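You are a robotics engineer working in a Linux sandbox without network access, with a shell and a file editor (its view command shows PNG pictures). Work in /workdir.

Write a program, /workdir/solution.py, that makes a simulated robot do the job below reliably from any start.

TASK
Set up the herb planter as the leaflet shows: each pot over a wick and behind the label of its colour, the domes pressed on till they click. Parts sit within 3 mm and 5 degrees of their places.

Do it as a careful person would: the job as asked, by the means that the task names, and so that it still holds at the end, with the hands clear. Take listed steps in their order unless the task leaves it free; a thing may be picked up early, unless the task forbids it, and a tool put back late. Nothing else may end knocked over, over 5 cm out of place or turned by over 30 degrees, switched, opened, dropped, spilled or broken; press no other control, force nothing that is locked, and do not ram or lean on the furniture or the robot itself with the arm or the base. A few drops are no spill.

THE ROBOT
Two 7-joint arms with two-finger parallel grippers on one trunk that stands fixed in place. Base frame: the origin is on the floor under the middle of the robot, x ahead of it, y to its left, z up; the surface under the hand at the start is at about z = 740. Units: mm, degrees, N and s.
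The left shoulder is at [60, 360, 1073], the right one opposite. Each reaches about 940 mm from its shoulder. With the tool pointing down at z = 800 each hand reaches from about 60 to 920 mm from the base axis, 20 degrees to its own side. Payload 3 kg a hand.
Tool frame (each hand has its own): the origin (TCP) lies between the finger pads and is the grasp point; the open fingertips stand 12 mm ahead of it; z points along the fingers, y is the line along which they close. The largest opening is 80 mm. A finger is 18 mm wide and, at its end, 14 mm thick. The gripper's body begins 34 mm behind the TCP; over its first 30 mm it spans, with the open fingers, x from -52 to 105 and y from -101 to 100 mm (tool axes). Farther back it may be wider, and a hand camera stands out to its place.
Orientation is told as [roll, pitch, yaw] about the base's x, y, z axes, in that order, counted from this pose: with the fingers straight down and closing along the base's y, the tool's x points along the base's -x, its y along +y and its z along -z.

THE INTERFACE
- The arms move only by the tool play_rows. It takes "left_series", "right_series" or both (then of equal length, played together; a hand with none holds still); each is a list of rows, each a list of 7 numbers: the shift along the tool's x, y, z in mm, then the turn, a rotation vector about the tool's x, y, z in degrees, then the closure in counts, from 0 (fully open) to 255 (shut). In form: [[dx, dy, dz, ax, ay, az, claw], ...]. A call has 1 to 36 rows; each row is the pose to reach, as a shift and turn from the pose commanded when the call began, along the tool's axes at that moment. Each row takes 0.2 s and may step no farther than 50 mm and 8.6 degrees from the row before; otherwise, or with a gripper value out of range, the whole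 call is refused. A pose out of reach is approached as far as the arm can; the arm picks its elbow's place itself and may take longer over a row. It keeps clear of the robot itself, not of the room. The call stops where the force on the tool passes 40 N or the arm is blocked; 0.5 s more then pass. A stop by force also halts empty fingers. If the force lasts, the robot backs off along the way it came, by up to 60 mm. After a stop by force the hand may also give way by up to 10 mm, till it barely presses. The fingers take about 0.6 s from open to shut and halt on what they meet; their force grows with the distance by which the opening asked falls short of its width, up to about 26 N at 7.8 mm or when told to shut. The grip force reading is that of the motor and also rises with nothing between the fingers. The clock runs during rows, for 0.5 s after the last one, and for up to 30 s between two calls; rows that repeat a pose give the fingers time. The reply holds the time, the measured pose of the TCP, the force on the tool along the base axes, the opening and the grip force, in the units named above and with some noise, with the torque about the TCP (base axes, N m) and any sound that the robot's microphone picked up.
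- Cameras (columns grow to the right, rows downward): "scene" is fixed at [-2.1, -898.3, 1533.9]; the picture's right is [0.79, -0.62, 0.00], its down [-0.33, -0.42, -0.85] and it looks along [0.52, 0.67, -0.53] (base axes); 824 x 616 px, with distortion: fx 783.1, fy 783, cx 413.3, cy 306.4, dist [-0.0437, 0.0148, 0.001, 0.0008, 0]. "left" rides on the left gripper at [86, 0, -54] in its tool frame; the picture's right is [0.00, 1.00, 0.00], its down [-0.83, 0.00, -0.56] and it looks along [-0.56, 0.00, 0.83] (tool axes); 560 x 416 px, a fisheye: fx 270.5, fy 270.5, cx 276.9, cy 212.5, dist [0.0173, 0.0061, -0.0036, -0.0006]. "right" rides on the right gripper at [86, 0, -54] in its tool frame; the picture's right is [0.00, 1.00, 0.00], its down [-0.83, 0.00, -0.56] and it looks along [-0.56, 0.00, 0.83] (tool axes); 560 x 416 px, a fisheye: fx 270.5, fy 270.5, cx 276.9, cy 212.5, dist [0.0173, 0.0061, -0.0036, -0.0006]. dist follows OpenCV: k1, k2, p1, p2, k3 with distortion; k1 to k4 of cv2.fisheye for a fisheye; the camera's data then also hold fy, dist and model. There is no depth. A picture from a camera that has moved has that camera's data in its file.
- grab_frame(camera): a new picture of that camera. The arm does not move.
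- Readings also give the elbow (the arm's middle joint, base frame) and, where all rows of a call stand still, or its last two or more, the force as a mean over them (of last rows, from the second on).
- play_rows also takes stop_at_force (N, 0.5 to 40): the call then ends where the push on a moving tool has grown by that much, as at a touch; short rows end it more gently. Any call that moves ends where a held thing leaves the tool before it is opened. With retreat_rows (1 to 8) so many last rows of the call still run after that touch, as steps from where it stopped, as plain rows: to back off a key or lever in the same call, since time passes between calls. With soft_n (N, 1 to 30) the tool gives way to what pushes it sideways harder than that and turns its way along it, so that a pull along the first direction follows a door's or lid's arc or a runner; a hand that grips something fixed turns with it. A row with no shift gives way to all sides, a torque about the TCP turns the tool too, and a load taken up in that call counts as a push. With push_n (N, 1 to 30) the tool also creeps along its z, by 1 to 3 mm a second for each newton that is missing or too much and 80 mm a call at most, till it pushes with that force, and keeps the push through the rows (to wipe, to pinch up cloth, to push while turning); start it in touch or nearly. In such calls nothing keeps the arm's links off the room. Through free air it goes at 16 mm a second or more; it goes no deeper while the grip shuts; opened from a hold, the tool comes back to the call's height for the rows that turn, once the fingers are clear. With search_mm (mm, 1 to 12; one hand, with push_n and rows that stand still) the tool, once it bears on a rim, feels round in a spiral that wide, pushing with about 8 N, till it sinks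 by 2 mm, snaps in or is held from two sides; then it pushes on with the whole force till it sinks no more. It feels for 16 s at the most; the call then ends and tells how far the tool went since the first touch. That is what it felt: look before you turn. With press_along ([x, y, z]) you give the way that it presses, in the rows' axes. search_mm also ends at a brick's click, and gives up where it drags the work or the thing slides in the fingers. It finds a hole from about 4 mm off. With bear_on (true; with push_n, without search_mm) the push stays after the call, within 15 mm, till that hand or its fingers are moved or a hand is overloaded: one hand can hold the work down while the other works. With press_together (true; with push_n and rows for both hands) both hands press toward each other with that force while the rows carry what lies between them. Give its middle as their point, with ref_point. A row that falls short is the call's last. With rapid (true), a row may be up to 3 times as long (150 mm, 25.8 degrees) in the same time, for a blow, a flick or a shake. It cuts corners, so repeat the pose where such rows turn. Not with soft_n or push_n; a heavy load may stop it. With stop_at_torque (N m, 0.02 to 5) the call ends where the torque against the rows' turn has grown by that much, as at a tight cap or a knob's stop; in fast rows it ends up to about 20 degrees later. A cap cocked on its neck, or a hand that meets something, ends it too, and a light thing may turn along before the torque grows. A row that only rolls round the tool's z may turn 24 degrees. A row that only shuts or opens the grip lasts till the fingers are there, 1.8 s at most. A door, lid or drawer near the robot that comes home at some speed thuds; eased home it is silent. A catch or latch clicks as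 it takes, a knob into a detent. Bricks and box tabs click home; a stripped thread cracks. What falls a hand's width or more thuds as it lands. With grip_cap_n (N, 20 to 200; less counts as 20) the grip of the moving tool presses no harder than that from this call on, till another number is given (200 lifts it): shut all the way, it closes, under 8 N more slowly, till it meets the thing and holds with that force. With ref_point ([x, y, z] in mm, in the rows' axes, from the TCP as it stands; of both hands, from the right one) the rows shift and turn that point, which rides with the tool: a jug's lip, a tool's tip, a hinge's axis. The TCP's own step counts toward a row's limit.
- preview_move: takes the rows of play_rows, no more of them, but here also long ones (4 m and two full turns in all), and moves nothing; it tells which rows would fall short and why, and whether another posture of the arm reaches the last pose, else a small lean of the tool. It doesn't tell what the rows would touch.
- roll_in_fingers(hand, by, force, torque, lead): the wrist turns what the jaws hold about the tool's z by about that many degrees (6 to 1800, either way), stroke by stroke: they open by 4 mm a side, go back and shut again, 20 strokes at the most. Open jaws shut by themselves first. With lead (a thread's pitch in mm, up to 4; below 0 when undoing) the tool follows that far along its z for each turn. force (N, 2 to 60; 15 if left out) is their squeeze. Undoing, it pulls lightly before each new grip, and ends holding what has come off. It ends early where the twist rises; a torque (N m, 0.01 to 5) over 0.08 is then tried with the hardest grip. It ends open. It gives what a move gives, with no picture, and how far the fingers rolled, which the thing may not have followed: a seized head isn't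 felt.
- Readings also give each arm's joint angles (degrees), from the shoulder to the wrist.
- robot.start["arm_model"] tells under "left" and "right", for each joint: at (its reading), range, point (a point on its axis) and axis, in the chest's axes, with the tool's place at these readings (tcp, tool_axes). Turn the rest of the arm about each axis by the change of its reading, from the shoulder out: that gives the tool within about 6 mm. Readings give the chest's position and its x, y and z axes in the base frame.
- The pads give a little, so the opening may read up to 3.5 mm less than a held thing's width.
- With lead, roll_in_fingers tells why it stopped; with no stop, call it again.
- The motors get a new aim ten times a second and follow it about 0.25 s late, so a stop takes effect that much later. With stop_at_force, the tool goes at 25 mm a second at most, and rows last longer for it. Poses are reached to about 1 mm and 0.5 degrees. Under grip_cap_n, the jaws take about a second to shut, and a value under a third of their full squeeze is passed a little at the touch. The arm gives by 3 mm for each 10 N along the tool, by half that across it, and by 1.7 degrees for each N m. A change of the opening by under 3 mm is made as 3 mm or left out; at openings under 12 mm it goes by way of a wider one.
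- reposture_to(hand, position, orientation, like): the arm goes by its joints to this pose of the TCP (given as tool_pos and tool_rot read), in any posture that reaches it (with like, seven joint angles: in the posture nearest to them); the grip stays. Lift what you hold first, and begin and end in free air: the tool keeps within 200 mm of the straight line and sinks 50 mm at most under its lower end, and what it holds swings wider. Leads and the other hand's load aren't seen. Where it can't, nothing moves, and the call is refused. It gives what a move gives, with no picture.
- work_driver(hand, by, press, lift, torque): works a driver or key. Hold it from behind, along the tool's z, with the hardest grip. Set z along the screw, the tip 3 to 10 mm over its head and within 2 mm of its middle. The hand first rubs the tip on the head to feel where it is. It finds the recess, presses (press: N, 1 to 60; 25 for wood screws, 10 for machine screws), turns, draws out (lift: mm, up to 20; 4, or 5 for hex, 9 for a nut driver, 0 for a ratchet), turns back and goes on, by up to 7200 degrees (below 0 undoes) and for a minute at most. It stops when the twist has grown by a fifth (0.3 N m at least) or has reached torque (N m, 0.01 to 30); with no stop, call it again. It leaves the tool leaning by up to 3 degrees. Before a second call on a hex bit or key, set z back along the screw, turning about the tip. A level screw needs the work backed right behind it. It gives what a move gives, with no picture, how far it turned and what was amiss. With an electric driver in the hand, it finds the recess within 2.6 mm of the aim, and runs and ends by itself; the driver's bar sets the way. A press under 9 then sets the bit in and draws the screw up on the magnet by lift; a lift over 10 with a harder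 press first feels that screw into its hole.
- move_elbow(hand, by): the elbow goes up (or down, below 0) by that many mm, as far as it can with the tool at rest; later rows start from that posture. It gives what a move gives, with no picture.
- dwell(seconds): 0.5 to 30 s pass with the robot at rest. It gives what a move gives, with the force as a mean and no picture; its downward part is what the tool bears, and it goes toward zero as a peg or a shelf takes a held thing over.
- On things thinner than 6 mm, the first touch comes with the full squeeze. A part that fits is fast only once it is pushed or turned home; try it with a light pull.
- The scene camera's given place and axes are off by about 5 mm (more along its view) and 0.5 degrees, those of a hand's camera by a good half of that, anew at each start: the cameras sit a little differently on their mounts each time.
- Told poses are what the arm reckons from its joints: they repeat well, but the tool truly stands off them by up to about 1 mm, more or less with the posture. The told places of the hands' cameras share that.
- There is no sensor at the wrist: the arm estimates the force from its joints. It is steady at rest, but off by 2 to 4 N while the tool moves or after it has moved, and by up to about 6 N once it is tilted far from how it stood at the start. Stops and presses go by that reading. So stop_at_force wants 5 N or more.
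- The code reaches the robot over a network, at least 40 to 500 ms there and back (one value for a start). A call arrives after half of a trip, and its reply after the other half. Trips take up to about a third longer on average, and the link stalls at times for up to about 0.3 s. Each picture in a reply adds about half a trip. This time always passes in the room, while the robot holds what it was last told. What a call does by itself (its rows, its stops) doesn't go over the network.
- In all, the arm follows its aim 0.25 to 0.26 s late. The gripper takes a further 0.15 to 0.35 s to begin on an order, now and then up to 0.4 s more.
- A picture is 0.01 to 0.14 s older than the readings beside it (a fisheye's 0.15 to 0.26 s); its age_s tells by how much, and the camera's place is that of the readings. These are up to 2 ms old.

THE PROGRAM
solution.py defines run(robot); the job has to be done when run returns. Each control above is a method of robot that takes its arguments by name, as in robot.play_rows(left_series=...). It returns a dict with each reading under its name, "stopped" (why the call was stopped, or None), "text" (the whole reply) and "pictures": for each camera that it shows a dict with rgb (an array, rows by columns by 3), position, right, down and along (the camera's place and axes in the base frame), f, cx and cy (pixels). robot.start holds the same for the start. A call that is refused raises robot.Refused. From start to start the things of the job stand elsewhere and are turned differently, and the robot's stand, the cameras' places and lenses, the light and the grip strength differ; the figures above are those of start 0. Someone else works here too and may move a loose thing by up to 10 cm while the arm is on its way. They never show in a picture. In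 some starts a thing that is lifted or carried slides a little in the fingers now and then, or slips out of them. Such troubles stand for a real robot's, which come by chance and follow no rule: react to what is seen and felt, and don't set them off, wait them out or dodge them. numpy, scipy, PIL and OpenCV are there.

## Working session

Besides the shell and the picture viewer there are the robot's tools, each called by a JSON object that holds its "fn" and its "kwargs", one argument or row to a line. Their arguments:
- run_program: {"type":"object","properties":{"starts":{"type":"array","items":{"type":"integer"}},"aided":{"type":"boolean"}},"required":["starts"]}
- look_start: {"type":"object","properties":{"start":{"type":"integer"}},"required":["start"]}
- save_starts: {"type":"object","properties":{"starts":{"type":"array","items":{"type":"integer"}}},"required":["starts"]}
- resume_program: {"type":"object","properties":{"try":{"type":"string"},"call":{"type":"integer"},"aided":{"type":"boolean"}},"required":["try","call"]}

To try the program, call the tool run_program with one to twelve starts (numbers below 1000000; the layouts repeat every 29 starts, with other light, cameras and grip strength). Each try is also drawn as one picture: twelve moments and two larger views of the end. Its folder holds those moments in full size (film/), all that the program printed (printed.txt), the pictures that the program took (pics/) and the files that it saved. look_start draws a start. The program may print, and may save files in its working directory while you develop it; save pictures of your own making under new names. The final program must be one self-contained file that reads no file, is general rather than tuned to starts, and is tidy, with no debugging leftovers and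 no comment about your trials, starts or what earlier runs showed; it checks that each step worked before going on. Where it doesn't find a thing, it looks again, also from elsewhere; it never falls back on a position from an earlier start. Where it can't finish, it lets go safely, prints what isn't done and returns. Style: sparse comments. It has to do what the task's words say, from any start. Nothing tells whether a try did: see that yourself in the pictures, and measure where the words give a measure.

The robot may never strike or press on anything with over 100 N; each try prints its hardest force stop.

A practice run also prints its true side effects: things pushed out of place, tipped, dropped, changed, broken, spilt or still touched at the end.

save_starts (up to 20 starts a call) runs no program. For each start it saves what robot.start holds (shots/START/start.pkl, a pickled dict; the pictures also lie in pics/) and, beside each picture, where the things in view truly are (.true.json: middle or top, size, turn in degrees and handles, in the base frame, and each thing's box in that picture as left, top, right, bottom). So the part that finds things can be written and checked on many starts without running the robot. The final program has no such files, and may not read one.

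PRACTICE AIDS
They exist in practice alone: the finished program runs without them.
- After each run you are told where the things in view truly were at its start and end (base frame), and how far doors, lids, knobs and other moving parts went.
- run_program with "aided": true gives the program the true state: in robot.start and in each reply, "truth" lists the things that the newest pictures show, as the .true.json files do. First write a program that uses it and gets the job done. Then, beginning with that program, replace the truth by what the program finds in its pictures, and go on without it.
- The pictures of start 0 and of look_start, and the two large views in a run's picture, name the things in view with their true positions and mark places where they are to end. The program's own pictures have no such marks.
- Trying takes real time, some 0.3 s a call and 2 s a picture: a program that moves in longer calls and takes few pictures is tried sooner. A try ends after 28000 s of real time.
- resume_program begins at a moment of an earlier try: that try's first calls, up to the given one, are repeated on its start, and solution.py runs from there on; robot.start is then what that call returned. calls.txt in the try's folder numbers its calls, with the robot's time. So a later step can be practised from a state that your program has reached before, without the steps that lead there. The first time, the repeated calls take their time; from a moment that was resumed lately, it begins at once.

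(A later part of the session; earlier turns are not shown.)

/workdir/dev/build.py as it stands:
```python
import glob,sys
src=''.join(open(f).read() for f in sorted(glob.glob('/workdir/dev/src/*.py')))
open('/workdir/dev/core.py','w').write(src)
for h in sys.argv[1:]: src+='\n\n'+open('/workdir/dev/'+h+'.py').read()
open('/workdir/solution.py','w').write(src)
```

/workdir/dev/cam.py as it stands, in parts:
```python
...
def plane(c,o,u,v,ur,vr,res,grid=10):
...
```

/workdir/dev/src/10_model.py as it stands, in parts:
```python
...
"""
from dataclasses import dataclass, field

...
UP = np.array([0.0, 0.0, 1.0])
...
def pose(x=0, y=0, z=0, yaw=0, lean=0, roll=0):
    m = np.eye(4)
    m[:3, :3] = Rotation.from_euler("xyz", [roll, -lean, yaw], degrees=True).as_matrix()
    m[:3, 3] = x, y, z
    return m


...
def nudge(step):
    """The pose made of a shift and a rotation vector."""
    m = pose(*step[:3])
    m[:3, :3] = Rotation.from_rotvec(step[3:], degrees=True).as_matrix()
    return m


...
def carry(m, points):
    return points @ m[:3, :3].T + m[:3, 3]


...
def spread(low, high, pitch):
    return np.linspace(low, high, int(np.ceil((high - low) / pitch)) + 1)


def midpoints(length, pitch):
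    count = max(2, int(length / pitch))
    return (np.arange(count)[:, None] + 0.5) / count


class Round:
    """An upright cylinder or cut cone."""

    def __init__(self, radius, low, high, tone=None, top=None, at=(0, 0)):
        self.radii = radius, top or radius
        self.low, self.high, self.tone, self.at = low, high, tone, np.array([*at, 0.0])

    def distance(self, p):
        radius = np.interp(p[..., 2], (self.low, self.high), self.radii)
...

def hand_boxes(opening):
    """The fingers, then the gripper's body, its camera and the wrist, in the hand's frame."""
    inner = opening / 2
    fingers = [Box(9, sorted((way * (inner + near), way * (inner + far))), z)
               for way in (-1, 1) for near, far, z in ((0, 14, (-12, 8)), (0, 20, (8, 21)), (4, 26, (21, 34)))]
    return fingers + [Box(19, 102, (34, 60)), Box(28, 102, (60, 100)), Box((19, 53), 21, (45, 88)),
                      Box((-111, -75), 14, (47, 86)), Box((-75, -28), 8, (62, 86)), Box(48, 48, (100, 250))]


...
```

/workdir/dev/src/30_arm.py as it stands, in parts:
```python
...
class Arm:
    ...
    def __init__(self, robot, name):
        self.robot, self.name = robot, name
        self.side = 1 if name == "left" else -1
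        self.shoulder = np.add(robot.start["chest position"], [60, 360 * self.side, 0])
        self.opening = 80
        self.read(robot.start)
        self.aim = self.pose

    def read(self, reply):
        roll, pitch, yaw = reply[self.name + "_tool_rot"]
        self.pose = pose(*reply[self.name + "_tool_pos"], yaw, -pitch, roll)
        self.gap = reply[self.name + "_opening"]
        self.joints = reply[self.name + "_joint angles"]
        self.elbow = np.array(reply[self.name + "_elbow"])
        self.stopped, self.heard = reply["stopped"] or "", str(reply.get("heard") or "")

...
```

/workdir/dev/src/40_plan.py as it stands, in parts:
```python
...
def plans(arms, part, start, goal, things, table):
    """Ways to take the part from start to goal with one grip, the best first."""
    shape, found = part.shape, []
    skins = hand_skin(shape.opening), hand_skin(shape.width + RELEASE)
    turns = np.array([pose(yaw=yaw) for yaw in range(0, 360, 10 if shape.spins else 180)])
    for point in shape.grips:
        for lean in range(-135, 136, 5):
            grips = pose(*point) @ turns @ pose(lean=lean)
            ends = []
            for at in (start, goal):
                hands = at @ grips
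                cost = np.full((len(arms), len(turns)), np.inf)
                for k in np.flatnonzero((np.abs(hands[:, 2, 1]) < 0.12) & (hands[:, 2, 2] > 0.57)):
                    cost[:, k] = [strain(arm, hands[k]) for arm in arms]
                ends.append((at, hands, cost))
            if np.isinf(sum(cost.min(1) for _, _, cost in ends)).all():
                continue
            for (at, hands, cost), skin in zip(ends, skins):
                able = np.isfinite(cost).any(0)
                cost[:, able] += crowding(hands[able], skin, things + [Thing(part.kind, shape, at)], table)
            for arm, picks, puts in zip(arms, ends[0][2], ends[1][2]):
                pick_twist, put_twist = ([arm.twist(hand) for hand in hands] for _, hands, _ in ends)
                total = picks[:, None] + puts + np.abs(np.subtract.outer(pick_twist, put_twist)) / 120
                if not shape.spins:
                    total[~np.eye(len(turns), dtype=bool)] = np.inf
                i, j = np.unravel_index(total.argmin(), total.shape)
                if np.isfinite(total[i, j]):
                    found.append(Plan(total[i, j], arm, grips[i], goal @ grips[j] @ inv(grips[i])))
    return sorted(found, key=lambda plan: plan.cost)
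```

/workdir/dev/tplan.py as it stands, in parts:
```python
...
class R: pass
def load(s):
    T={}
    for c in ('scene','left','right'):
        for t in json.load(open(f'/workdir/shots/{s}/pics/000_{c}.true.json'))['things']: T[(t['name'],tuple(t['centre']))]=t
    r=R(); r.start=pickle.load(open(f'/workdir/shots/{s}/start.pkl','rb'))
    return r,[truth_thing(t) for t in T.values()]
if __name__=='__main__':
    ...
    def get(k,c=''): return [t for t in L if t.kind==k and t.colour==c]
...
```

View /tmp/a.png

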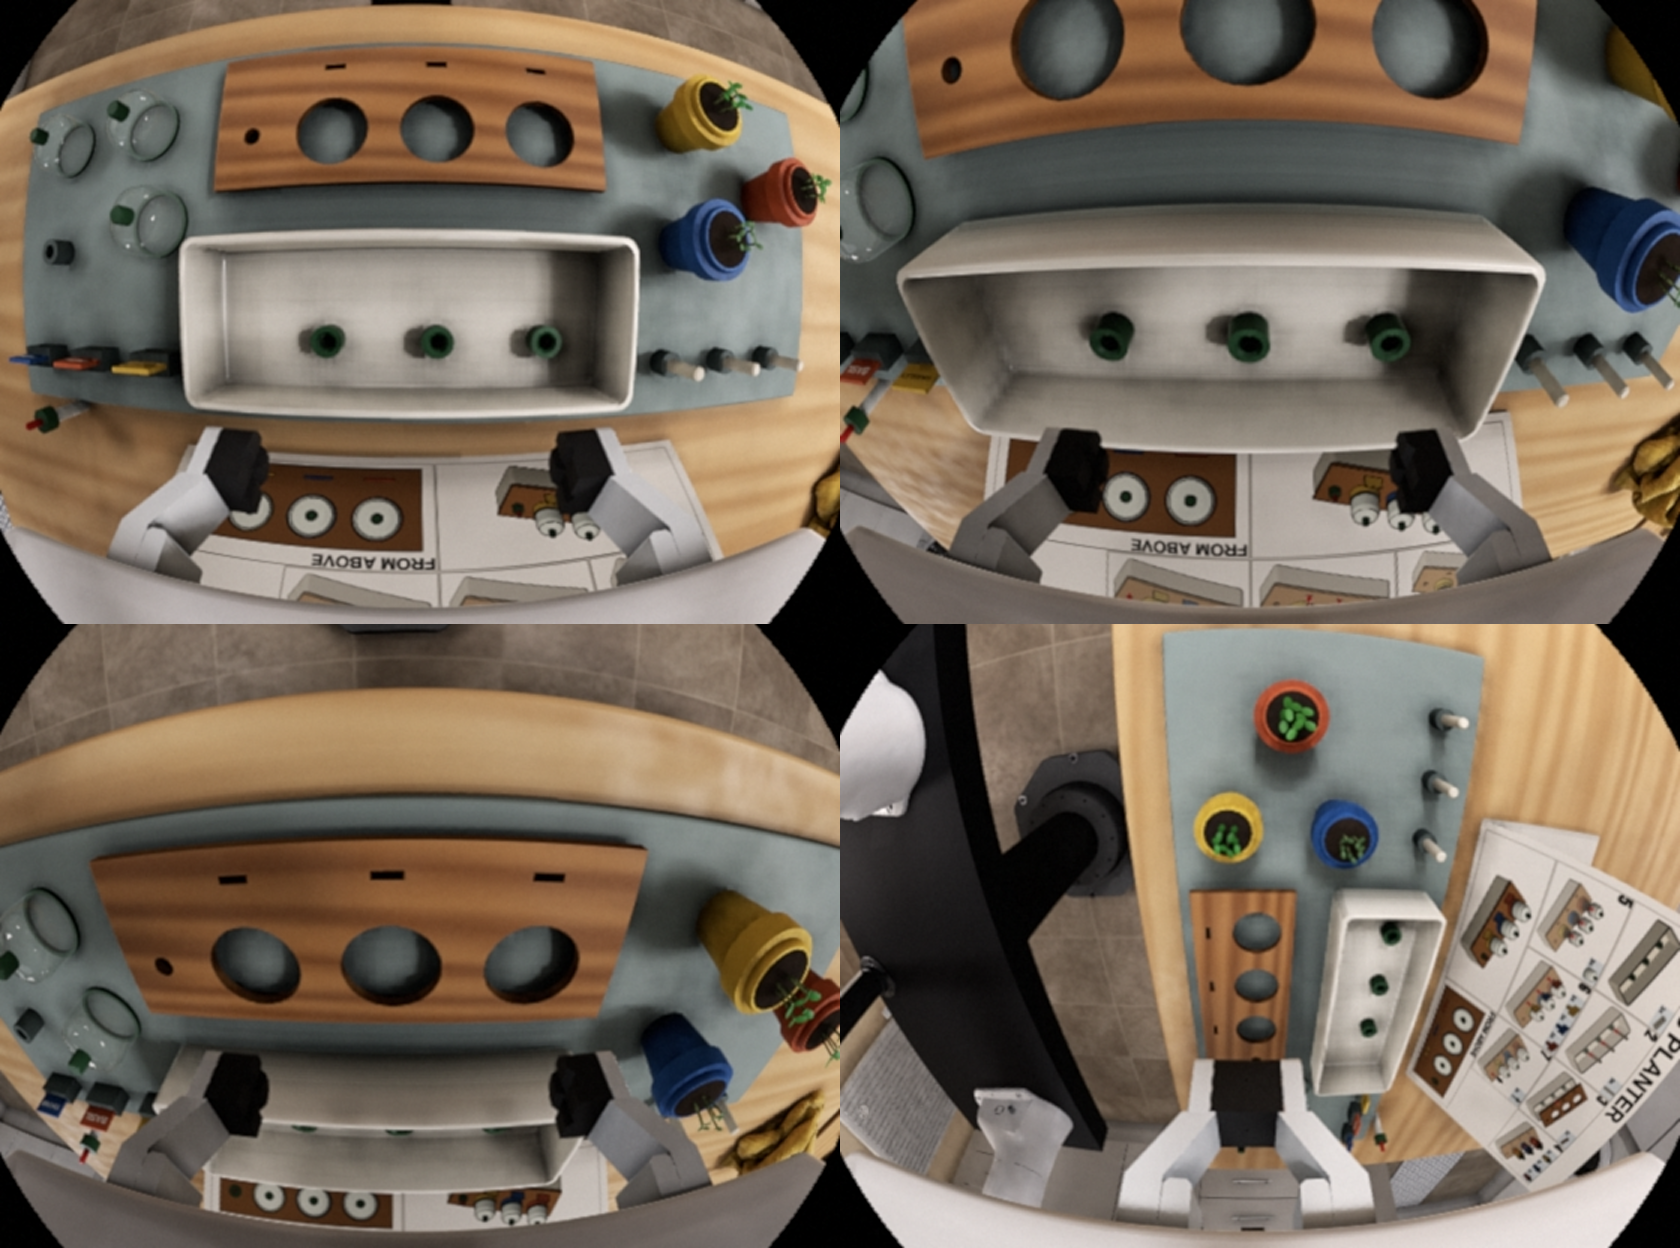

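```bash
cd /workdir/dev/src
python3 - <<'EOF'
p='10_model.py'; s=open(p).read()
a=s.index("class Round:"); b=s.index("def hand_boxes")
new='''def stacked(pairs):
    return [np.vstack(column) for column in zip(*pairs)]


class Solid:
    """Solids with a tone are matched in pictures, "plain" ones only hide, "glass" ones do neither."""

    def distance(self, points):
        result = self.bulk(points)
        for cut in self.cuts:
            result = np.maximum(result, -cut.bulk(points))
        return result

    def edges(self, eye, pitch):
        """Points on the edges seen from eye, with tangents that have the solid on their left."""
        found = self.outline(eye, pitch)
        for cut in self.cuts if eye[2] > self.high else ():
            points, tangents = cut.rim(self.high, pitch)
            found.append((points, -tangents))
        return stacked(found)


class Round(Solid):
    """An upright cylinder or cut cone."""

    def __init__(self, radius, low, high, tone=None, top=None, at=(0, 0), cuts=()):
        self.radii, self.at = (radius, top or radius), np.array([*at, 0.0])
        self.low, self.high, self.tone, self.cuts = low, high, tone, cuts

    def bulk(self, p):
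        radius = np.interp(p[..., 2], (self.low, self.high), self.radii)
        side = np.hypot(p[..., 0] - self.at[0], p[..., 1] - self.at[1]) - radius
        end = np.maximum(self.low - p[..., 2], p[..., 2] - self.high)
        return np.where((side > 0) & (end > 0), np.hypot(side, end), np.maximum(side, end))

    def rim(self, z, pitch):
        radius = np.interp(z, (self.low, self.high), self.radii)
        turn = 2 * np.pi * midpoints(max(2 * np.pi * radius, 12 * pitch), pitch)
        out = np.hstack([np.cos(turn), np.sin(turn), 0 * turn])
        return self.at + z * UP + radius * out, np.cross(UP, out)

    def skin(self, pitch):
        return np.vstack([self.rim(z, pitch)[0] for z in spread(self.low, self.high, pitch)])

    def outline(self, eye, pitch):
        slope = (self.radii[1] - self.radii[0]) / (self.high - self.low)
        found = []
        for z, facing in ((self.low, -1), (self.high, 1)):
            points, tangents = self.rim(z, pitch)
            cap = np.sign(facing * (eye[2] - z))
            keep = cap * ((eye - points) * (np.cross(tangents, UP) - slope * UP)).sum(1) < 0
            found.append((points[keep], cap * facing * tangents[keep]))
        sight = eye - self.at
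        ratio = (self.radii[0] + slope * (sight[2] - self.low)) / (norm(sight[:2]) + 1e-9)
        for way in (-1, 1) if abs(ratio) < 1 else ():
            turn = np.arctan2(sight[1], sight[0]) + way * np.arccos(ratio)
            out = np.array([np.cos(turn), np.sin(turn), 0])
            run = (self.high - self.low) * (UP + slope * out)
            points = self.at + self.low * UP + self.radii[0] * out + midpoints(norm(run), pitch) * run
            found.append((points, np.tile(way * run / norm(run), (len(points), 1))))
        return found


class Box(Solid):
    """Each of x, y and z is a pair of bounds or half a width."""
    FACES = np.vstack([np.eye(3), -np.eye(3)])

    def __init__(self, x, y, z, tone=None, cuts=()):
        self.bounds = np.array([b if np.ndim(b) else (-b, b) for b in (x, y, z)], float)
        self.middle, self.half = self.bounds.mean(1), np.ptp(self.bounds, axis=1) / 2
        self.high, self.tone, self.cuts = self.bounds[2, 1], tone, cuts

    def bulk(self, p):
        out = np.abs(p - self.middle) - self.half
        return norm(np.maximum(out, 0), axis=-1) + np.minimum(out.max(-1), 0)

    def skin(self, pitch):
        grid = np.stack(np.meshgrid(*(spread(*b, pitch) for b in self.bounds)), -1).reshape(-1, 3)
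        return grid[self.bulk(grid) > -1e-6]

    def edge(self, seen, hidden, pitch):
        along = np.cross(seen, hidden)
        run = (np.abs(along) @ self.half) * along
        points = self.middle + (seen + hidden) * self.half + (2 * midpoints(2 * norm(run), pitch) - 1) * run
        return points, np.tile(along, (len(points), 1))

    def rim(self, z, pitch):
        points, tangents = stacked(self.edge(UP, side, pitch) for side in self.FACES if not side[2])
        return points + (z - self.high) * UP, tangents

    def outline(self, eye, pitch):
        seen = self.FACES @ (eye - self.middle) > np.abs(self.FACES) @ self.half
        return [self.edge(a, b, pitch) for a in self.FACES[seen] for b in self.FACES[~seen] if not a @ b]


@dataclass
class Shape:
    solids: list
    grips: tuple = ()    # points to grip, each with how far short of it the tool stays
    width: float = 0     # opening while held
    opening: float = 0   # opening on approach
    depth: float = 0     # how far it enters its seat
    lying: float = 0     # its tilt when it lies on its side
    spins: bool = False  # round about its z

    def __post_init__(self):
        self.skin = np.vstack([solid.skin(8) for solid in self.solids])
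        self.hull = Box(*np.stack([self.skin.min(0), self.skin.max(0)], 1))

    def distance(self, points, through=None):
        return np.min([solid.distance(points) for solid in self.solids if solid.tone != through], 0)


@dataclass(eq=False)
class Thing:
    kind: str
    shape: Shape
    pose: np.ndarray = None
    colour: str = ""

    def __str__(self):
        return f"{self.colour} {self.kind}".strip()

    def at(self, place):
        return replace(self, pose=place)

    @property
    def middle(self):
        return carry(self.pose, self.shape.hull.middle)

    @property
    def upright(self):
        return self.pose[2, 2] > 0.85

    def distance(self, points, horizon, through=None):
        local = carry(inv(self.pose), points)
        near = (np.abs(local - self.shape.hull.middle) < self.shape.hull.half + horizon).all(-1)
        result = np.full(near.shape, float(horizon))
        if near.any():
            result[near] = np.minimum(self.shape.distance(local[near], through), horizon)
        return result


# ---------------------------------------------------------------- the kit

ROWS = {"orange": 95, "blue": 20, "yellow": -55}
ROW_X, SLOT_X, FLOAT_AT = 15, -38, (15, -116)
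BOARD_HEIGHT, RIM_HEIGHT, DECK_HEIGHT, LIP_HEIGHT = 11, 60, 14.5, 6.5
WICK_HOLDERS = [(35, y) for y in (205, 267, 329)]
LABEL_HOLDERS = [(35, y) for y in (-200, -272, -344)]
FLOAT_HOLDER = (-60, -320)

BOARD = Shape([Box((-220, 80), 400, (-BOARD_HEIGHT, 0), "plain")]
              + [Round(10, 0, 16, "plain", at=at) for at in WICK_HOLDERS]
              + [Box((x - 8, x + 8), (y - 20, y + 20), (0, 25), "plain") for x, y in LABEL_HOLDERS]
              + [Round(12, 0, 25, "plain", at=FLOAT_HOLDER)])
TROUGH = Shape([Box(55, 145, (0, RIM_HEIGHT), "white", [Box(51, 141, (5, 99))])]
               + [Round(11, 5, 20, "green", at=(ROW_X, y), cuts=[Round(5.5, 0, 99, at=(ROW_X, y))])
                  for y in ROWS.values()])
LEAFLET = Shape([Box((0, 4), 210, (0, 297), "white")])
DECK_CUTS = ([Round(26, -20, 99, at=(ROW_X, y)) for y in ROWS.values()] + [Round(6.3, -20, 99, at=FLOAT_AT)]
             + [Box((SLOT_X - 2.15, SLOT_X + 2.15), (y - 7.5, y + 7.5), (-20, 99)) for y in ROWS.values()])
DECK = Shape([Box(55, 145, (LIP_HEIGHT, DECK_HEIGHT), "oak", DECK_CUTS),
              Box(50, 140, (0, LIP_HEIGHT), "plain", DECK_CUTS)],
             [(ROW_X, -17.5, 18, 0)], width=22, opening=34, depth=LIP_HEIGHT)
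WICK = Shape([Round(5, 0, 55, "white")],
             [(0, 0, 47, 0)], width=10, opening=30, depth=14, lying=90, spins=True)
POTS = {colour: Shape([Round(19, 0, 42, colour, top=24), Round(29, 42, 58, colour),
                       Round(23.3, 58, 64, colour, cuts=[Round(20, 63, 99)]), Round(16, 64, 86, "plain")],
                      [(0, 0, 59, 0)], width=57, opening=72, depth=42, lying=77, spins=True) for colour in ROWS}
DOME = Shape([Round(27.5, 0, 4, "green", cuts=[Round(24, -9, 99)]), Round(27, 4, 30, "glass"),
              Round(27, 30, 44, "glass", top=14), Round(6.5, 44, 59, "green")],
             [(0, 0, 59, 0)], width=13, opening=36, depth=6, lying=90, spins=True)
LABELS = {colour: Shape([Box(2, 18, (22, 46), colour), Box(2, 7, (0, 22), colour)],
                        [(0, 0, 41, 0)], width=35, opening=50, depth=22, lying=90) for colour in ROWS}
FLOAT = Shape([Round(6, 0, 50, "white"), Round(11, 50, 64, "green"), Round(3.3, 64, 82, "red")],
              [(0, 0, 63, 3.5), (0, 0, 63, 6.5)], width=21, opening=40, depth=50, lying=84, spins=True)


'''
s=s[:a]+new+s[b:]
s=s.replace("import dataclass, field","import dataclass, replace")
open(p,'w').write(s)
p='40_plan.py'; s=open(p).read()
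s=s.replace("for point in shape.grips:","for *point, short in shape.grips:").replace("turns @ pose(lean=lean)","turns @ pose(lean=lean) @ pose(z=short)").replace("Thing(part.kind, shape, at)","part.at(at)")
open(p,'w').write(s)
EOF
cat > 20_vision.py <<'EOF'


# ---------------------------------------------------------------- seeing

# Bounds of hue and the least saturation.
HUES = {"orange": (0, 24, 0.45), "red": (-15, 15, 0.45), "yellow": (37, 60, 0.48), "blue": (202, 235, 0.38),
        "green": (90, 158, 0.17), "oak": (17, 31, 0.42)}
TONES = [*HUES, "white"]


def ramp(value, width):
    return np.clip(0.5 + value / width, 0, 1)


class View:
    """One picture of a hand's camera."""

    def __init__(self, picture, arm):
        self.arm, self.hand, self.picture = arm, arm.pose, picture
        self.told = pose(*picture["position"])
        self.told[:3, :3] = np.array([picture["right"], picture["down"], picture["along"]]).T
        self.rgb = picture["rgb"].astype(np.float32) / 255
        smooth = cv2.GaussianBlur(self.rgb, (0, 0), 0.8)
        self.shade = np.log(smooth + 0.08)
        hue, saturation, value = cv2.split(cv2.cvtColor(smooth, cv2.COLOR_RGB2HSV))
        tones = [ramp((high - low) / 2 - np.abs((hue - (low + high) / 2 + 180) % 360 - 180), 8)
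                 * ramp(saturation - least, least * 0.6) * ramp(value - 0.05, 0.04) for low, high, least in HUES.values()]
        warm = ramp(smooth[..., 0] / (smooth[..., 2] + 0.01) - 0.88, 0.16)
        self.tones = np.dstack(tones + [ramp(0.3 - saturation, 0.15) * warm * ramp(value - 0.1, 0.08)])
        self.free = self.unmasked(arm.gap)

    @property
    def camera(self):
        return self.told @ self.arm.lens

    def project(self, points):
        p, lens = carry(inv(self.camera), points), self.picture
        radius = np.hypot(p[..., 0], p[..., 1]) + 1e-9
        theta = np.minimum(np.arctan2(radius, p[..., 2]), 1.5)
        scale = theta * np.polyval([*lens["dist"][3::-1], 1], theta ** 2) / radius
        return np.stack([lens["f"] * scale * p[..., 0] + lens["cx"], lens["fy"] * scale * p[..., 1] + lens["cy"]], -1)

    def unmasked(self, opening):
        """The pixels that show neither the hand nor the lens's border."""
        height, width = self.rgb.shape[:2]
        rows, columns = np.indices((height, width))
        mask = np.uint8(np.hypot(columns - self.picture["cx"], rows - self.picture["cy"]) > 1.07 * self.picture["f"])
        mask[int(0.86 * height):] = mask[0] = mask[:, 0] = mask[:, -1] = 1
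        for box in hand_boxes(opening)[:6]:
            corners = self.project(carry(self.hand, box.skin(50)))
            cv2.fillConvexPoly(mask, cv2.convexHull(np.int32(np.round(corners))), 1)
        return cv2.dilate(mask, np.ones((9, 9), np.uint8)) == 0

    def index(self, pixels):
        column, row = np.moveaxis(np.rint(pixels).astype(int), -1, 0)
        return row.clip(0, self.free.shape[0] - 1), column.clip(0, self.free.shape[1] - 1)

    def edges(self, thing, others):
        """The thing's edges that ought to show: points in its frame, outward normals in the picture, tones."""
        eye = carry(inv(thing.pose), self.camera[:3, 3])
        pitch = np.clip(norm(thing.shape.hull.half) / 14, 2, 4)
        found = []
        for solid in thing.shape.solids:
            if solid.tone in TONES:
                points, tangents = solid.edges(eye, pitch)
                alike = [other for other in thing.shape.solids if other is not solid and other.tone == solid.tone]
                keep = np.all([other.bulk(points) > 0.1 for other in alike] + [np.ones(len(points), bool)], 0)
                found.append((points[keep], tangents[keep], np.full((keep.sum(), 1), TONES.index(solid.tone))))
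        points, tangents, tones = stacked(found)
        world = carry(thing.pose, points)
        pixels = self.project(world)
        run = self.project(carry(thing.pose, points + 0.1 * tangents)) - pixels
        normals = run[:, ::-1] * [-1, 1] / (norm(run, axis=1)[:, None] + 1e-9)
        sight = self.camera[:3, 3] - world
        steps = np.arange(1.5, 150, 2.5)
        rays = world[:, None] + steps[:, None] * (sight / norm(sight, axis=1)[:, None])[:, None]
        passed = steps > norm(sight, axis=1)[:, None] - 10
        keep = self.free[self.index(pixels)] & ((thing.distance(rays, 3, "glass") > -0.2) | passed).all(1)
        for other in others:
            clear = other.distance(rays[keep], 3, "glass") > np.minimum(0.08 * steps, 2) - 0.5
            keep[keep] = (clear | passed[keep]).all(1)
        return points[keep], normals[keep], tones[keep, 0]

    def evidence(self, pixels, normals, tones, span):
        """How much each pixel looks like an edge with the given tone inside."""
        inner, outer = self.index(pixels - span * normals), self.index(pixels + span * normals)
        contrast = norm(self.shade[inner] - self.shade[outer], axis=-1)
        match = self.tones[(*inner, tones)] * (1 - 0.6 * self.tones[(*outer, tones)])
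        return contrast / (contrast + 0.2) * (0.2 + 0.8 * match) * self.free[inner]

    def measure(self, pixels, normals, tones, reach):
        """The nearest fitting edge along each normal, and a weight for it."""
        steps = np.arange(-reach - 1, reach + 1.01, 0.25)
        line = pixels[:, None] + steps[:, None] * normals[:, None]
        profile = cv2.remap(self.rgb, line.astype(np.float32), None, cv2.INTER_CUBIC)
        slope = 4 * norm(gaussian_filter1d(profile, 2.5, axis=1, order=1, mode="nearest"), axis=2)
        strength = slope / (profile.mean(2) + 0.15)
        match = self.tones[(*self.index(line - 1.7 * normals[:, None]), tones[:, None])]
        peak = (slope > np.roll(slope, 1, 1)) & (slope >= np.roll(slope, -1, 1)) & (np.abs(steps) <= reach)
        merit = peak * strength / (strength + 0.15) * (0.25 + 0.75 * match)
        best = (merit * np.exp(-0.5 * (steps / reach) ** 2)).argmax(1).clip(1, len(steps) - 2)
        each = np.arange(len(best))
        a, b, c = (slope[each, best + k] for k in (-1, 0, 1))
        offset = steps[best] + 0.25 * np.clip(0.5 * (a - c) / np.minimum(a - 2 * b + c, -1e-9), -1, 1)
        return pixels + offset[:, None] * normals, merit[each, best]

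    def flattened(self, tone, height, xs, ys):
        """The tone as it would lie on a level plane."""
        pixels = self.project(np.dstack([*np.meshgrid(xs, ys, indexing="ij"), np.full((len(xs), len(ys)), height)]))
        at = self.index(pixels)
        return np.float32(self.tones[(*at, TONES.index(tone))] * self.free[at])


def settle(view, thing, others, reach, axes=np.eye(3)[:2]):
    """The thing's pose, shifted along two axes to where its outline matches the picture best."""
    points, normals, tones = view.edges(thing, others)
    if len(points) < 12:
        return thing.pose
    pick = slice(None, None, len(points) // 150 + 1)
    world = carry(thing.pose, points[pick])
    pitch = max(norm(thing.middle - view.camera[:3, 3]) / 160, reach / 16)
    steps = spread(-reach, reach, pitch)
    shifts = np.dstack(np.meshgrid(steps, steps)).reshape(-1, 2) @ axes
    score = view.evidence(view.project(world + shifts[:, None]), normals[pick], tones[pick], 2).mean(1)
    return pose(*shifts[(score * (1 - 0.1 * (norm(shifts, axis=1) / reach) ** 2)).argmax()]) @ thing.pose


@dataclass
class Guess:
    """A thing whose pose is open by sigma along and about the axes of frame."""
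    thing: Thing
    frame: np.ndarray
    sigma: tuple
    focus: np.ndarray = None


def adjust(views, guesses, others, lens=None, reaches=(3.5, 2, 1.5)):
    """Fits the guesses' poses, and the lens of the arm given as lens, to the edges in the views.

    Returns for each guess how well it matches in the last view, or None if too little of it shows there.
    """
    starts = [guess.thing.pose for guess in guesses]
    sigma = np.concatenate([guess.sigma for guess in guesses] + [[3, 3, 3, 0.4, 0.4, 0.4]] * bool(lens) + [[0.2]])
    first_lens = lens and lens.lens

    def apply(x):
        steps = x[:-1].reshape(-1, 6)
        for guess, start, step in zip(guesses, starts, steps):
            guess.thing.pose = guess.frame @ nudge(step) @ inv(guess.frame) @ start
        if lens:
            lens.lens = first_lens @ nudge(steps[-1])

    def misses(mark):
        view, thing, points, normals, found, weight = mark
        return ((view.project(carry(thing.pose, points)) - found) * normals).sum(1)

    def residuals(z):
        apply(z * sigma)
        errors = [(misses(mark) + z[-1] * sigma[-1], mark[-1]) for mark in marks]
        return np.concatenate([z] + [np.sign(e) * np.sqrt(w * np.log1p((e / 0.4) ** 2)) for e, w in errors])

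    z, everything = np.zeros(len(sigma)), others + [guess.thing for guess in guesses]
    for reach in reaches:
        marks = []
        for view in views:
            for guess in guesses:
                thing = guess.thing
                points, normals, tones = view.edges(thing, [other for other in everything if other is not thing])
                world = carry(thing.pose, points)
                if guess.focus is not None:
                    near = norm(world - guess.focus, axis=1) < 75
                    points, normals, tones, world = points[near], normals[near], tones[near], world[near]
                if len(points) >= 12:
                    marks.append((view, thing, points, normals, *view.measure(view.project(world), normals, tones, reach)))
        z = least_squares(residuals, z, max_nfev=12, xtol=1e-3, ftol=1e-3).x
        apply(z * sigma)
    scores = {mark[1]: np.mean(np.minimum(2 * mark[-1], 1) * np.exp(-0.5 * (misses(mark) / 0.9) ** 2))
              for mark in marks if mark[0] is views[-1]}
    return [scores.get(guess.thing) for guess in guesses]


def sightings(view, thing, rests, region, count):
    """Poses, out of the rest poses shifted across the region, at which the thing's tones show best."""
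    pitch = 2.0
    xs, ys = (np.arange(low, high, pitch) for low, high in region)
    half = int((norm(thing.shape.skin - thing.shape.hull.middle, axis=1).max() + 14) / pitch)
    cells = pitch * np.arange(-half, half + 1)
    best, which = np.full((len(xs), len(ys)), -1.0), np.zeros((len(xs), len(ys)), int)
    poses = []
    for rest, yaws in rests:
        rest = pose(*-thing.at(rest).middle[:2]) @ rest
        heights = carry(rest, thing.shape.skin)[:, 2]
        levels = np.arange(heights.min() + 0.7, heights.max(), 2.5)
        grid = carry(inv(rest), np.stack(np.meshgrid(cells, cells, levels, indexing="ij"), -1))
        solids = [solid for solid in thing.shape.solids if solid.tone != "glass"]
        tops = np.array([np.where(solid.distance(grid) < 0, levels, -np.inf).max(-1) for solid in solids])
        owner = np.where(np.isfinite(tops.max(0)), tops.argmax(0), -1)
        layers = []
        for k, solid in enumerate(solids):
            inside = owner == k
            if solid.tone in TONES and inside.sum() > 4:
                alike = np.isin(owner, [j for j, other in enumerate(solids) if other.tone == solid.tone])
                around = (cv2.dilate(np.uint8(inside), np.ones((9, 9), np.uint8)) > 0) & ~alike
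                height = np.median(tops[k][inside]) if rest[2, 2] > 0.85 else thing.at(rest).middle[2]
                kernel = np.float32(inside / inside.sum() - around / max(around.sum(), 1))
                layers.append((view.flattened(solid.tone, height, xs, ys), kernel))
        for yaw in yaws:
            turn = cv2.getRotationMatrix2D((half, half), float(yaw), 1)
            score = np.mean([cv2.filter2D(layer, -1, cv2.warpAffine(kernel, turn, kernel.shape))
                             for layer, kernel in layers], 0)
            which[score > best] = len(poses)
            best = np.maximum(best, score)
            poses.append(pose(yaw=yaw) @ rest)
    found = []
    while len(found) < count and best.max() > 0.1:
        i, j = np.unravel_index(best.argmax(), best.shape)
        found.append(pose(xs[i], ys[j]) @ poses[which[i, j]])
        best[max(i - 10, 0):i + 11, max(j - 10, 0):j + 11] = -1
    return found
EOF
sed -i 's/        self.opening = 80$/        self.opening, self.lens = 80, np.eye(4)/' 30_arm.py
cd /workdir; sed -i "s/^KEYS=.*/KEYS={'wick':'wick','deck':'deck','pot':'pot','dome':'dome','label':'label','float':'float','trough':'trough','board':'board'}/" dev/truth.py
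sed -i 's/return r,\[truth_thing(t) for t in T.values()\]/L=[truth_thing(t) for t in T.values()]; L=[t for t in L if t and t.kind!="board"]\n    T=[t for t in L if t.kind=="trough"][0]; T.pose[2,3]=751\n    return r,L+[Thing("board",BOARD,T.pose)]/' dev/tplan.py
cat > dev/draw.py <<'EOF'
def draw(view,things,others=(),k=2,im=None,col=(0,255,0)):
    if im is None: im=cv2.resize(view.picture['rgb'][...,::-1],None,fx=k,fy=k,interpolation=cv2.INTER_CUBIC); im[cv2.resize(np.uint8(~view.free),None,fx=k,fy=k,interpolation=0)>0]//=2
    for t in things:
        if t.kind=='board': continue
        P,N,_=view.edges(t,[o for o in list(things)+list(others) if o is not t])
        for p,n in zip(view.project(carry(t.pose,P)),N):
            q=(p+.5)*k-.5
            cv2.line(im,tuple(np.int32(q*16)),tuple(np.int32((q+3*n)*16)),(255,0,255),1,16,4); im[int(round(q[1]))%im.shape[0],int(round(q[0]))%im.shape[1]]=col
    return im
EOF
cat > dev/tv1.py <<'EOF'
from tplan import *
exec(open('/workdir/dev/draw.py').read())
r,L=load(int(sys.argv[1])); ims=[]
for h in('left','right'):
    a=Arm(r,h); v=View(r.start['pictures'][h],a)
    t0=time.time(); im=draw(v,L,k=1.5); print(time.time()-t0)
    tn=np.uint8(255*np.clip(v.tones@np.array([[0,.5,1],[0,0,1],[0,1,1],[1,0,0],[0,1,0],[.5,0,.5],[1,1,1]]),0,1))
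    ims.append(np.vstack([im,cv2.resize(tn,None,fx=1.5,fy=1.5)]))
cv2.imwrite('/tmp/a.png',np.hstack(ims))
EOF
python3 dev/build.py; python3 dev/tv1.py 6
```

```text
0.1469860076904297
0.1394038200378418
```

View /tmp/a.png

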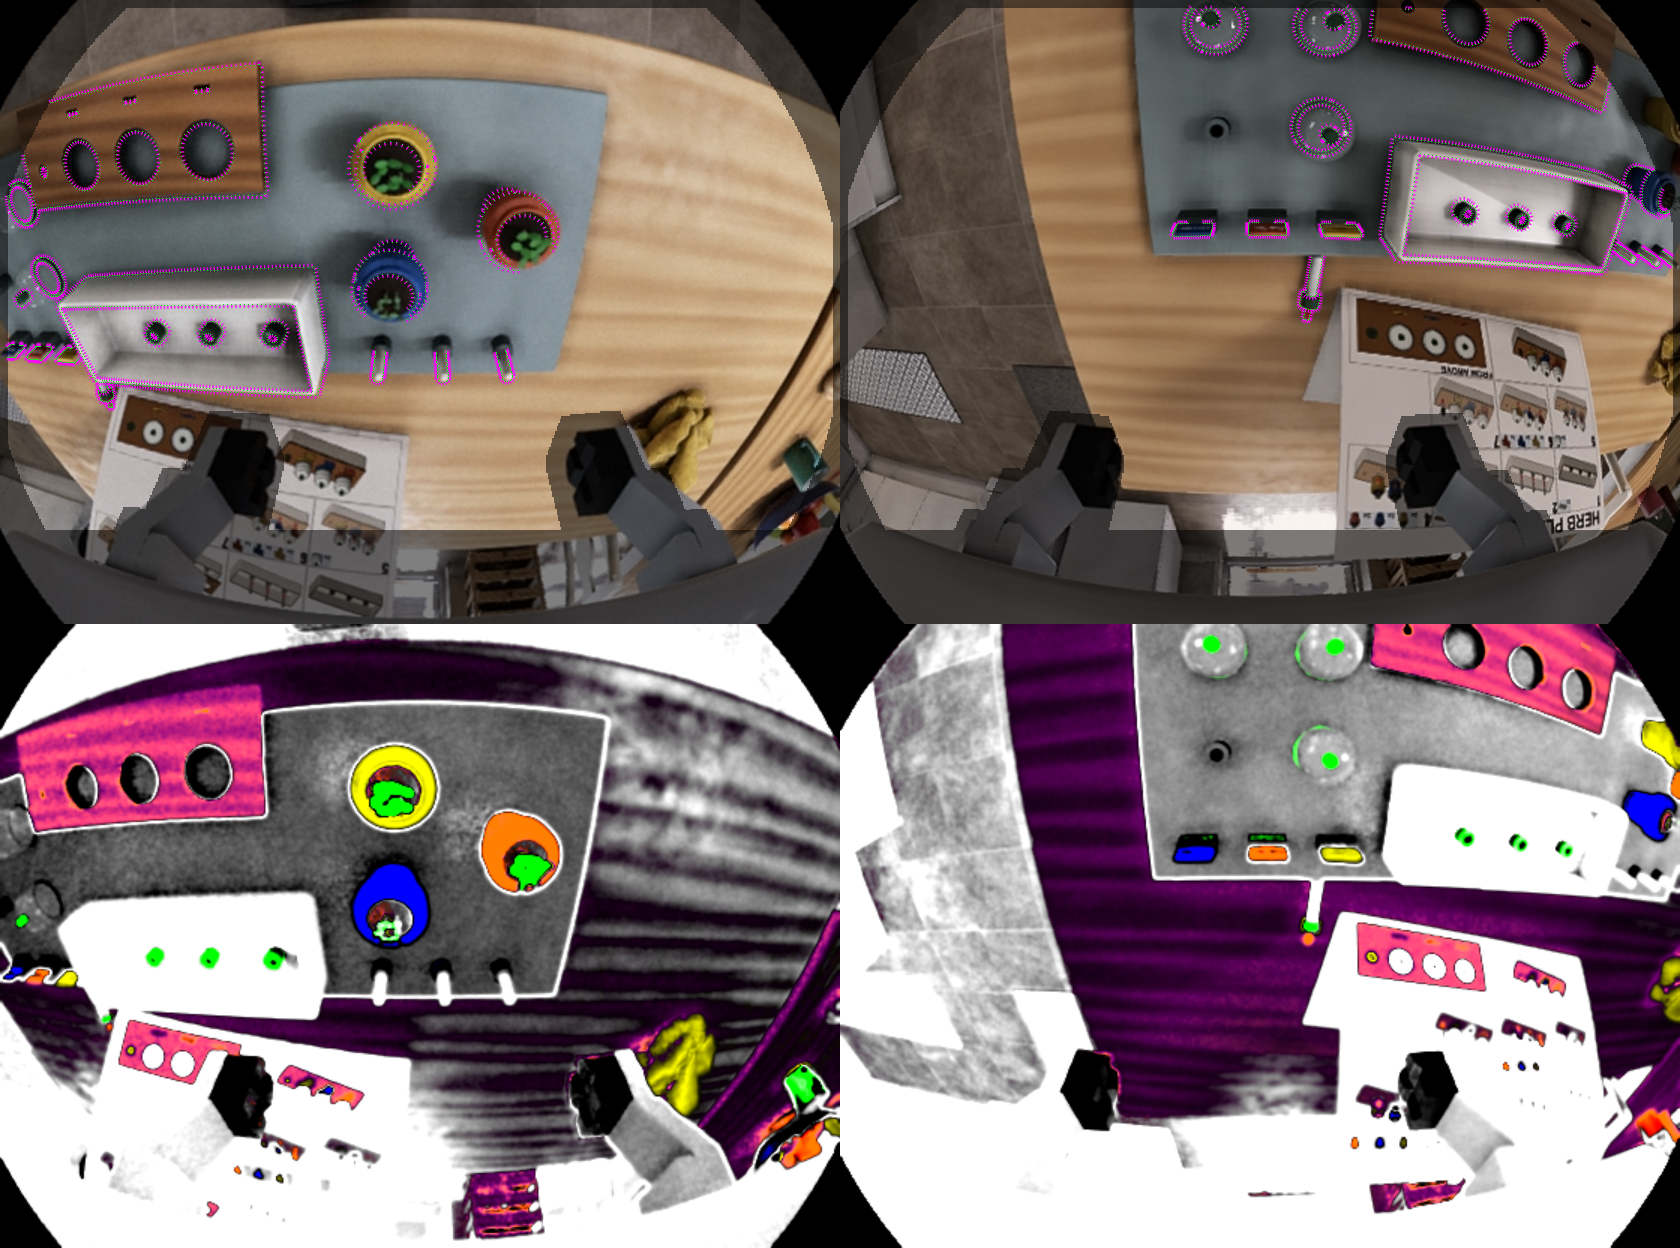

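```bash
cd /workdir; cat > dev/tv2.py <<'EOF'
from tplan import *
import collections
S=collections.defaultdict(list)
for s in range(29):
    r,L=load(s)
    T=[t for t in L if t.kind=='trough'][0]
    for h in('left','right'):
        a=Arm(r,h); v=View(r.start['pictures'][h],a)
        def col(P):
            at=v.index(v.project(P)); ok=v.free[at]
            return np.median(v.rgb[at][ok],0) if ok.sum()>3 else None
        g=np.stack(np.meshgrid(np.arange(-45,45,5.),np.arange(-135,135,5.),[60.]),-1).reshape(-1,3)
        w=col(carry(T.pose,g))
        if w is None: continue
        S['white'].append((w/w.mean(),w/w.mean()))
        def add(n,P):
            c=col(P)
            if c is not None: S[n].append([cv2.cvtColor(np.float32(x)[None,None],cv2.COLOR_RGB2HSV)[0,0] for x in(c,c/w*w.mean())])
        for t in L:
            if np.hypot(*(t.pose[:2,3]-v.hand[:2,3]))>280 and t.kind!='deck': continue
            if t.kind=='pot': add(t.colour,carry(t.pose,Round(26,0,58).rim(58,3)[0]))
            if t.kind=='deck': add('deck',carry(t.pose,Box((-28,-18),120,(14,14.5)).skin(5)))
            if t.kind=='dome': add('knob',carry(t.pose,Round(1,50,54).skin(1)))
            if t.kind=='float': add('tip',carry(t.pose,Round(.3,76,80).skin(1))); add('cap',carry(t.pose,Round(7,58,59).skin(1)));add('tube',carry(t.pose,Round(1,10,20).skin(1)))
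            if t.kind=='wick': add('wick',carry(t.pose,Round(1,35,50).skin(1)))
            if t.kind=='label': add('l'+t.colour,carry(t.pose,Box(.1,14,(36,42)).skin(2)))
        add('board',carry(T.pose,Box((-85,-65),120,(0,.1)).skin(5)))
        add('table',carry(T.pose,Box((-150,50),sorted((420*a.side,480*a.side)),(-11,-10.9)).skin(8)))
np.set_printoptions(precision=2,suppress=True,linewidth=200)
for n,x in S.items():
    x=np.array(x)
    if n!='white': x[...,0]=(x[...,0]+30)%360-30
    print(n,len(x),'raw',*np.percentile(x[:,0],[0,50,100],axis=0).T,' wb',*np.percentile(x[:,1],[0,50,100],axis=0).T)
EOF
python3 dev/tv2.py
```

```text
white 58 raw [0.98 1.07 1.17] [0.99 1.01 1.03] [0.84 0.93 1.  ]  wb [0.98 1.07 1.17] [0.99 1.01 1.03] [0.84 0.93 1.  ]
wick 79 raw [22.5 40.  90. ] [0.03 0.15 0.34] [0.29 0.58 0.98]  wb [  8.94  44.36 274.25] [0.   0.05 0.19] [0.25 0.56 1.01]
deck 56 raw [22.91 25.76 31.08] [0.47 0.59 0.68] [0.33 0.51 0.71]  wb [23.13 25.97 27.63] [0.41 0.53 0.58] [0.32 0.47 0.66]
orange 27 raw [11.54 15.96 24.35] [0.45 0.61 0.7 ] [0.34 0.52 0.72]  wb [ 9.9  14.13 22.56] [0.32 0.57 0.66] [0.34 0.5  0.7 ]
blue 27 raw [208.15 217.01 220.71] [0.4  0.63 0.74] [0.24 0.41 0.59]  wb [210.86 218.88 223.07] [0.52 0.69 0.78] [0.25 0.44 0.6 ]
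yellow 27 raw [31.47 43.64 50.46] [0.46 0.64 0.74] [0.47 0.62 0.9 ]  wb [33.62 46.25 60.54] [0.3  0.6  0.67] [0.44 0.59 0.89]
board 58 raw [ 36.   130.45 200.  ] [0.03 0.09 0.32] [0.16 0.31 0.42]  wb [ 33.46 198.53 210.71] [0.03 0.16 0.28] [0.16 0.32 0.44]
table 58 raw [26.59 33.29 43.03] [0.24 0.43 0.56] [0.48 0.73 1.  ]  wb [29.82 33.82 39.92] [0.19 0.34 0.45] [0.46 0.68 0.99]
lorange 27 raw [10.75 14.61 20.93] [0.32 0.69 0.9 ] [0.23 0.41 0.72]  wb [ 7.92 13.97 19.58] [0.27 0.65 0.88] [0.2  0.39 0.7 ]
lblue 27 raw [ -8.11 217.98 260.77] [0.13 0.62 0.88] [0.13 0.3  0.58]  wb [215.12 219.79 293.95] [0.18 0.68 0.89] [0.14 0.31 0.6 ]
lyellow 27 raw [35.04 42.   50.62] [0.3  0.74 0.9 ] [0.29 0.5  0.84]  wb [37.95 43.72 52.81] [0.27 0.69 0.85] [0.26 0.48 0.82]
tip 26 raw [  0.97   6.38 300.  ] [0.04 0.74 0.98] [0.2  0.44 0.77]  wb [-10.52   4.84 260.18] [0.06 0.69 0.97] [0.19 0.42 0.72]
cap 26 raw [ 19.02  93.17 134.59] [0.22 0.39 0.72] [0.11 0.16 0.42]  wb [ 18.67 106.31 147.14] [0.2  0.36 0.61] [0.11 0.16 0.37]
tube 26 raw [  0.    68.57 201.82] [0.01 0.07 0.5 ] [0.09 0.38 0.75]  wb [ 39.69 206.13 235.05] [0.01 0.11 0.5 ] [0.08 0.37 0.79]
knob 81 raw [105.88 129.09 165.  ] [0.1  0.44 0.72] [0.07 0.23 0.42]  wb [128.16 140.67 195.87] [0.13 0.47 0.72] [0.07 0.22 0.42]
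```

```bash
cd /workdir; grep -h -o '{"name": "herb planter leaflet[^}]*}' shots/14/pics/000_left.true.json; cat > /tmp/l.py <<'EOF'
import sys; sys.path.insert(0,'dev')
from tplan import *
import cam
# brown patch corners by contour fitting, triangulated over the views of one start
L={t:r['pictures'][h] for t,h,r in pickle.load(open('runs/003_start5/log.pkl','rb'))}
r,_=load(5)
ims=[]
for c in (L['closed'],r.start['pictures']['right'],r.start['pictures']['scene']):
    ims.append(cam.plane(c,[640+125,5,740],[0,-1,0],[np.sin(np.radians(27)),0,np.cos(np.radians(27))],(-280,280),(-40,330),1.0,grid=20)[::-1])
cv2.imwrite('/tmp/a.png',np.hstack(ims))
EOF
python3 /tmp/l.py
```

```text
{"name": "herb planter leaflet", "centre": [815.0, 8.0, 873.0], "size": [420.0, 193.0, 265.0], "yaw": -88.0, "tilt": 0, "foot_top_z": [740.0, 1005.0], "box": [10, 178, 250, 372]}
```

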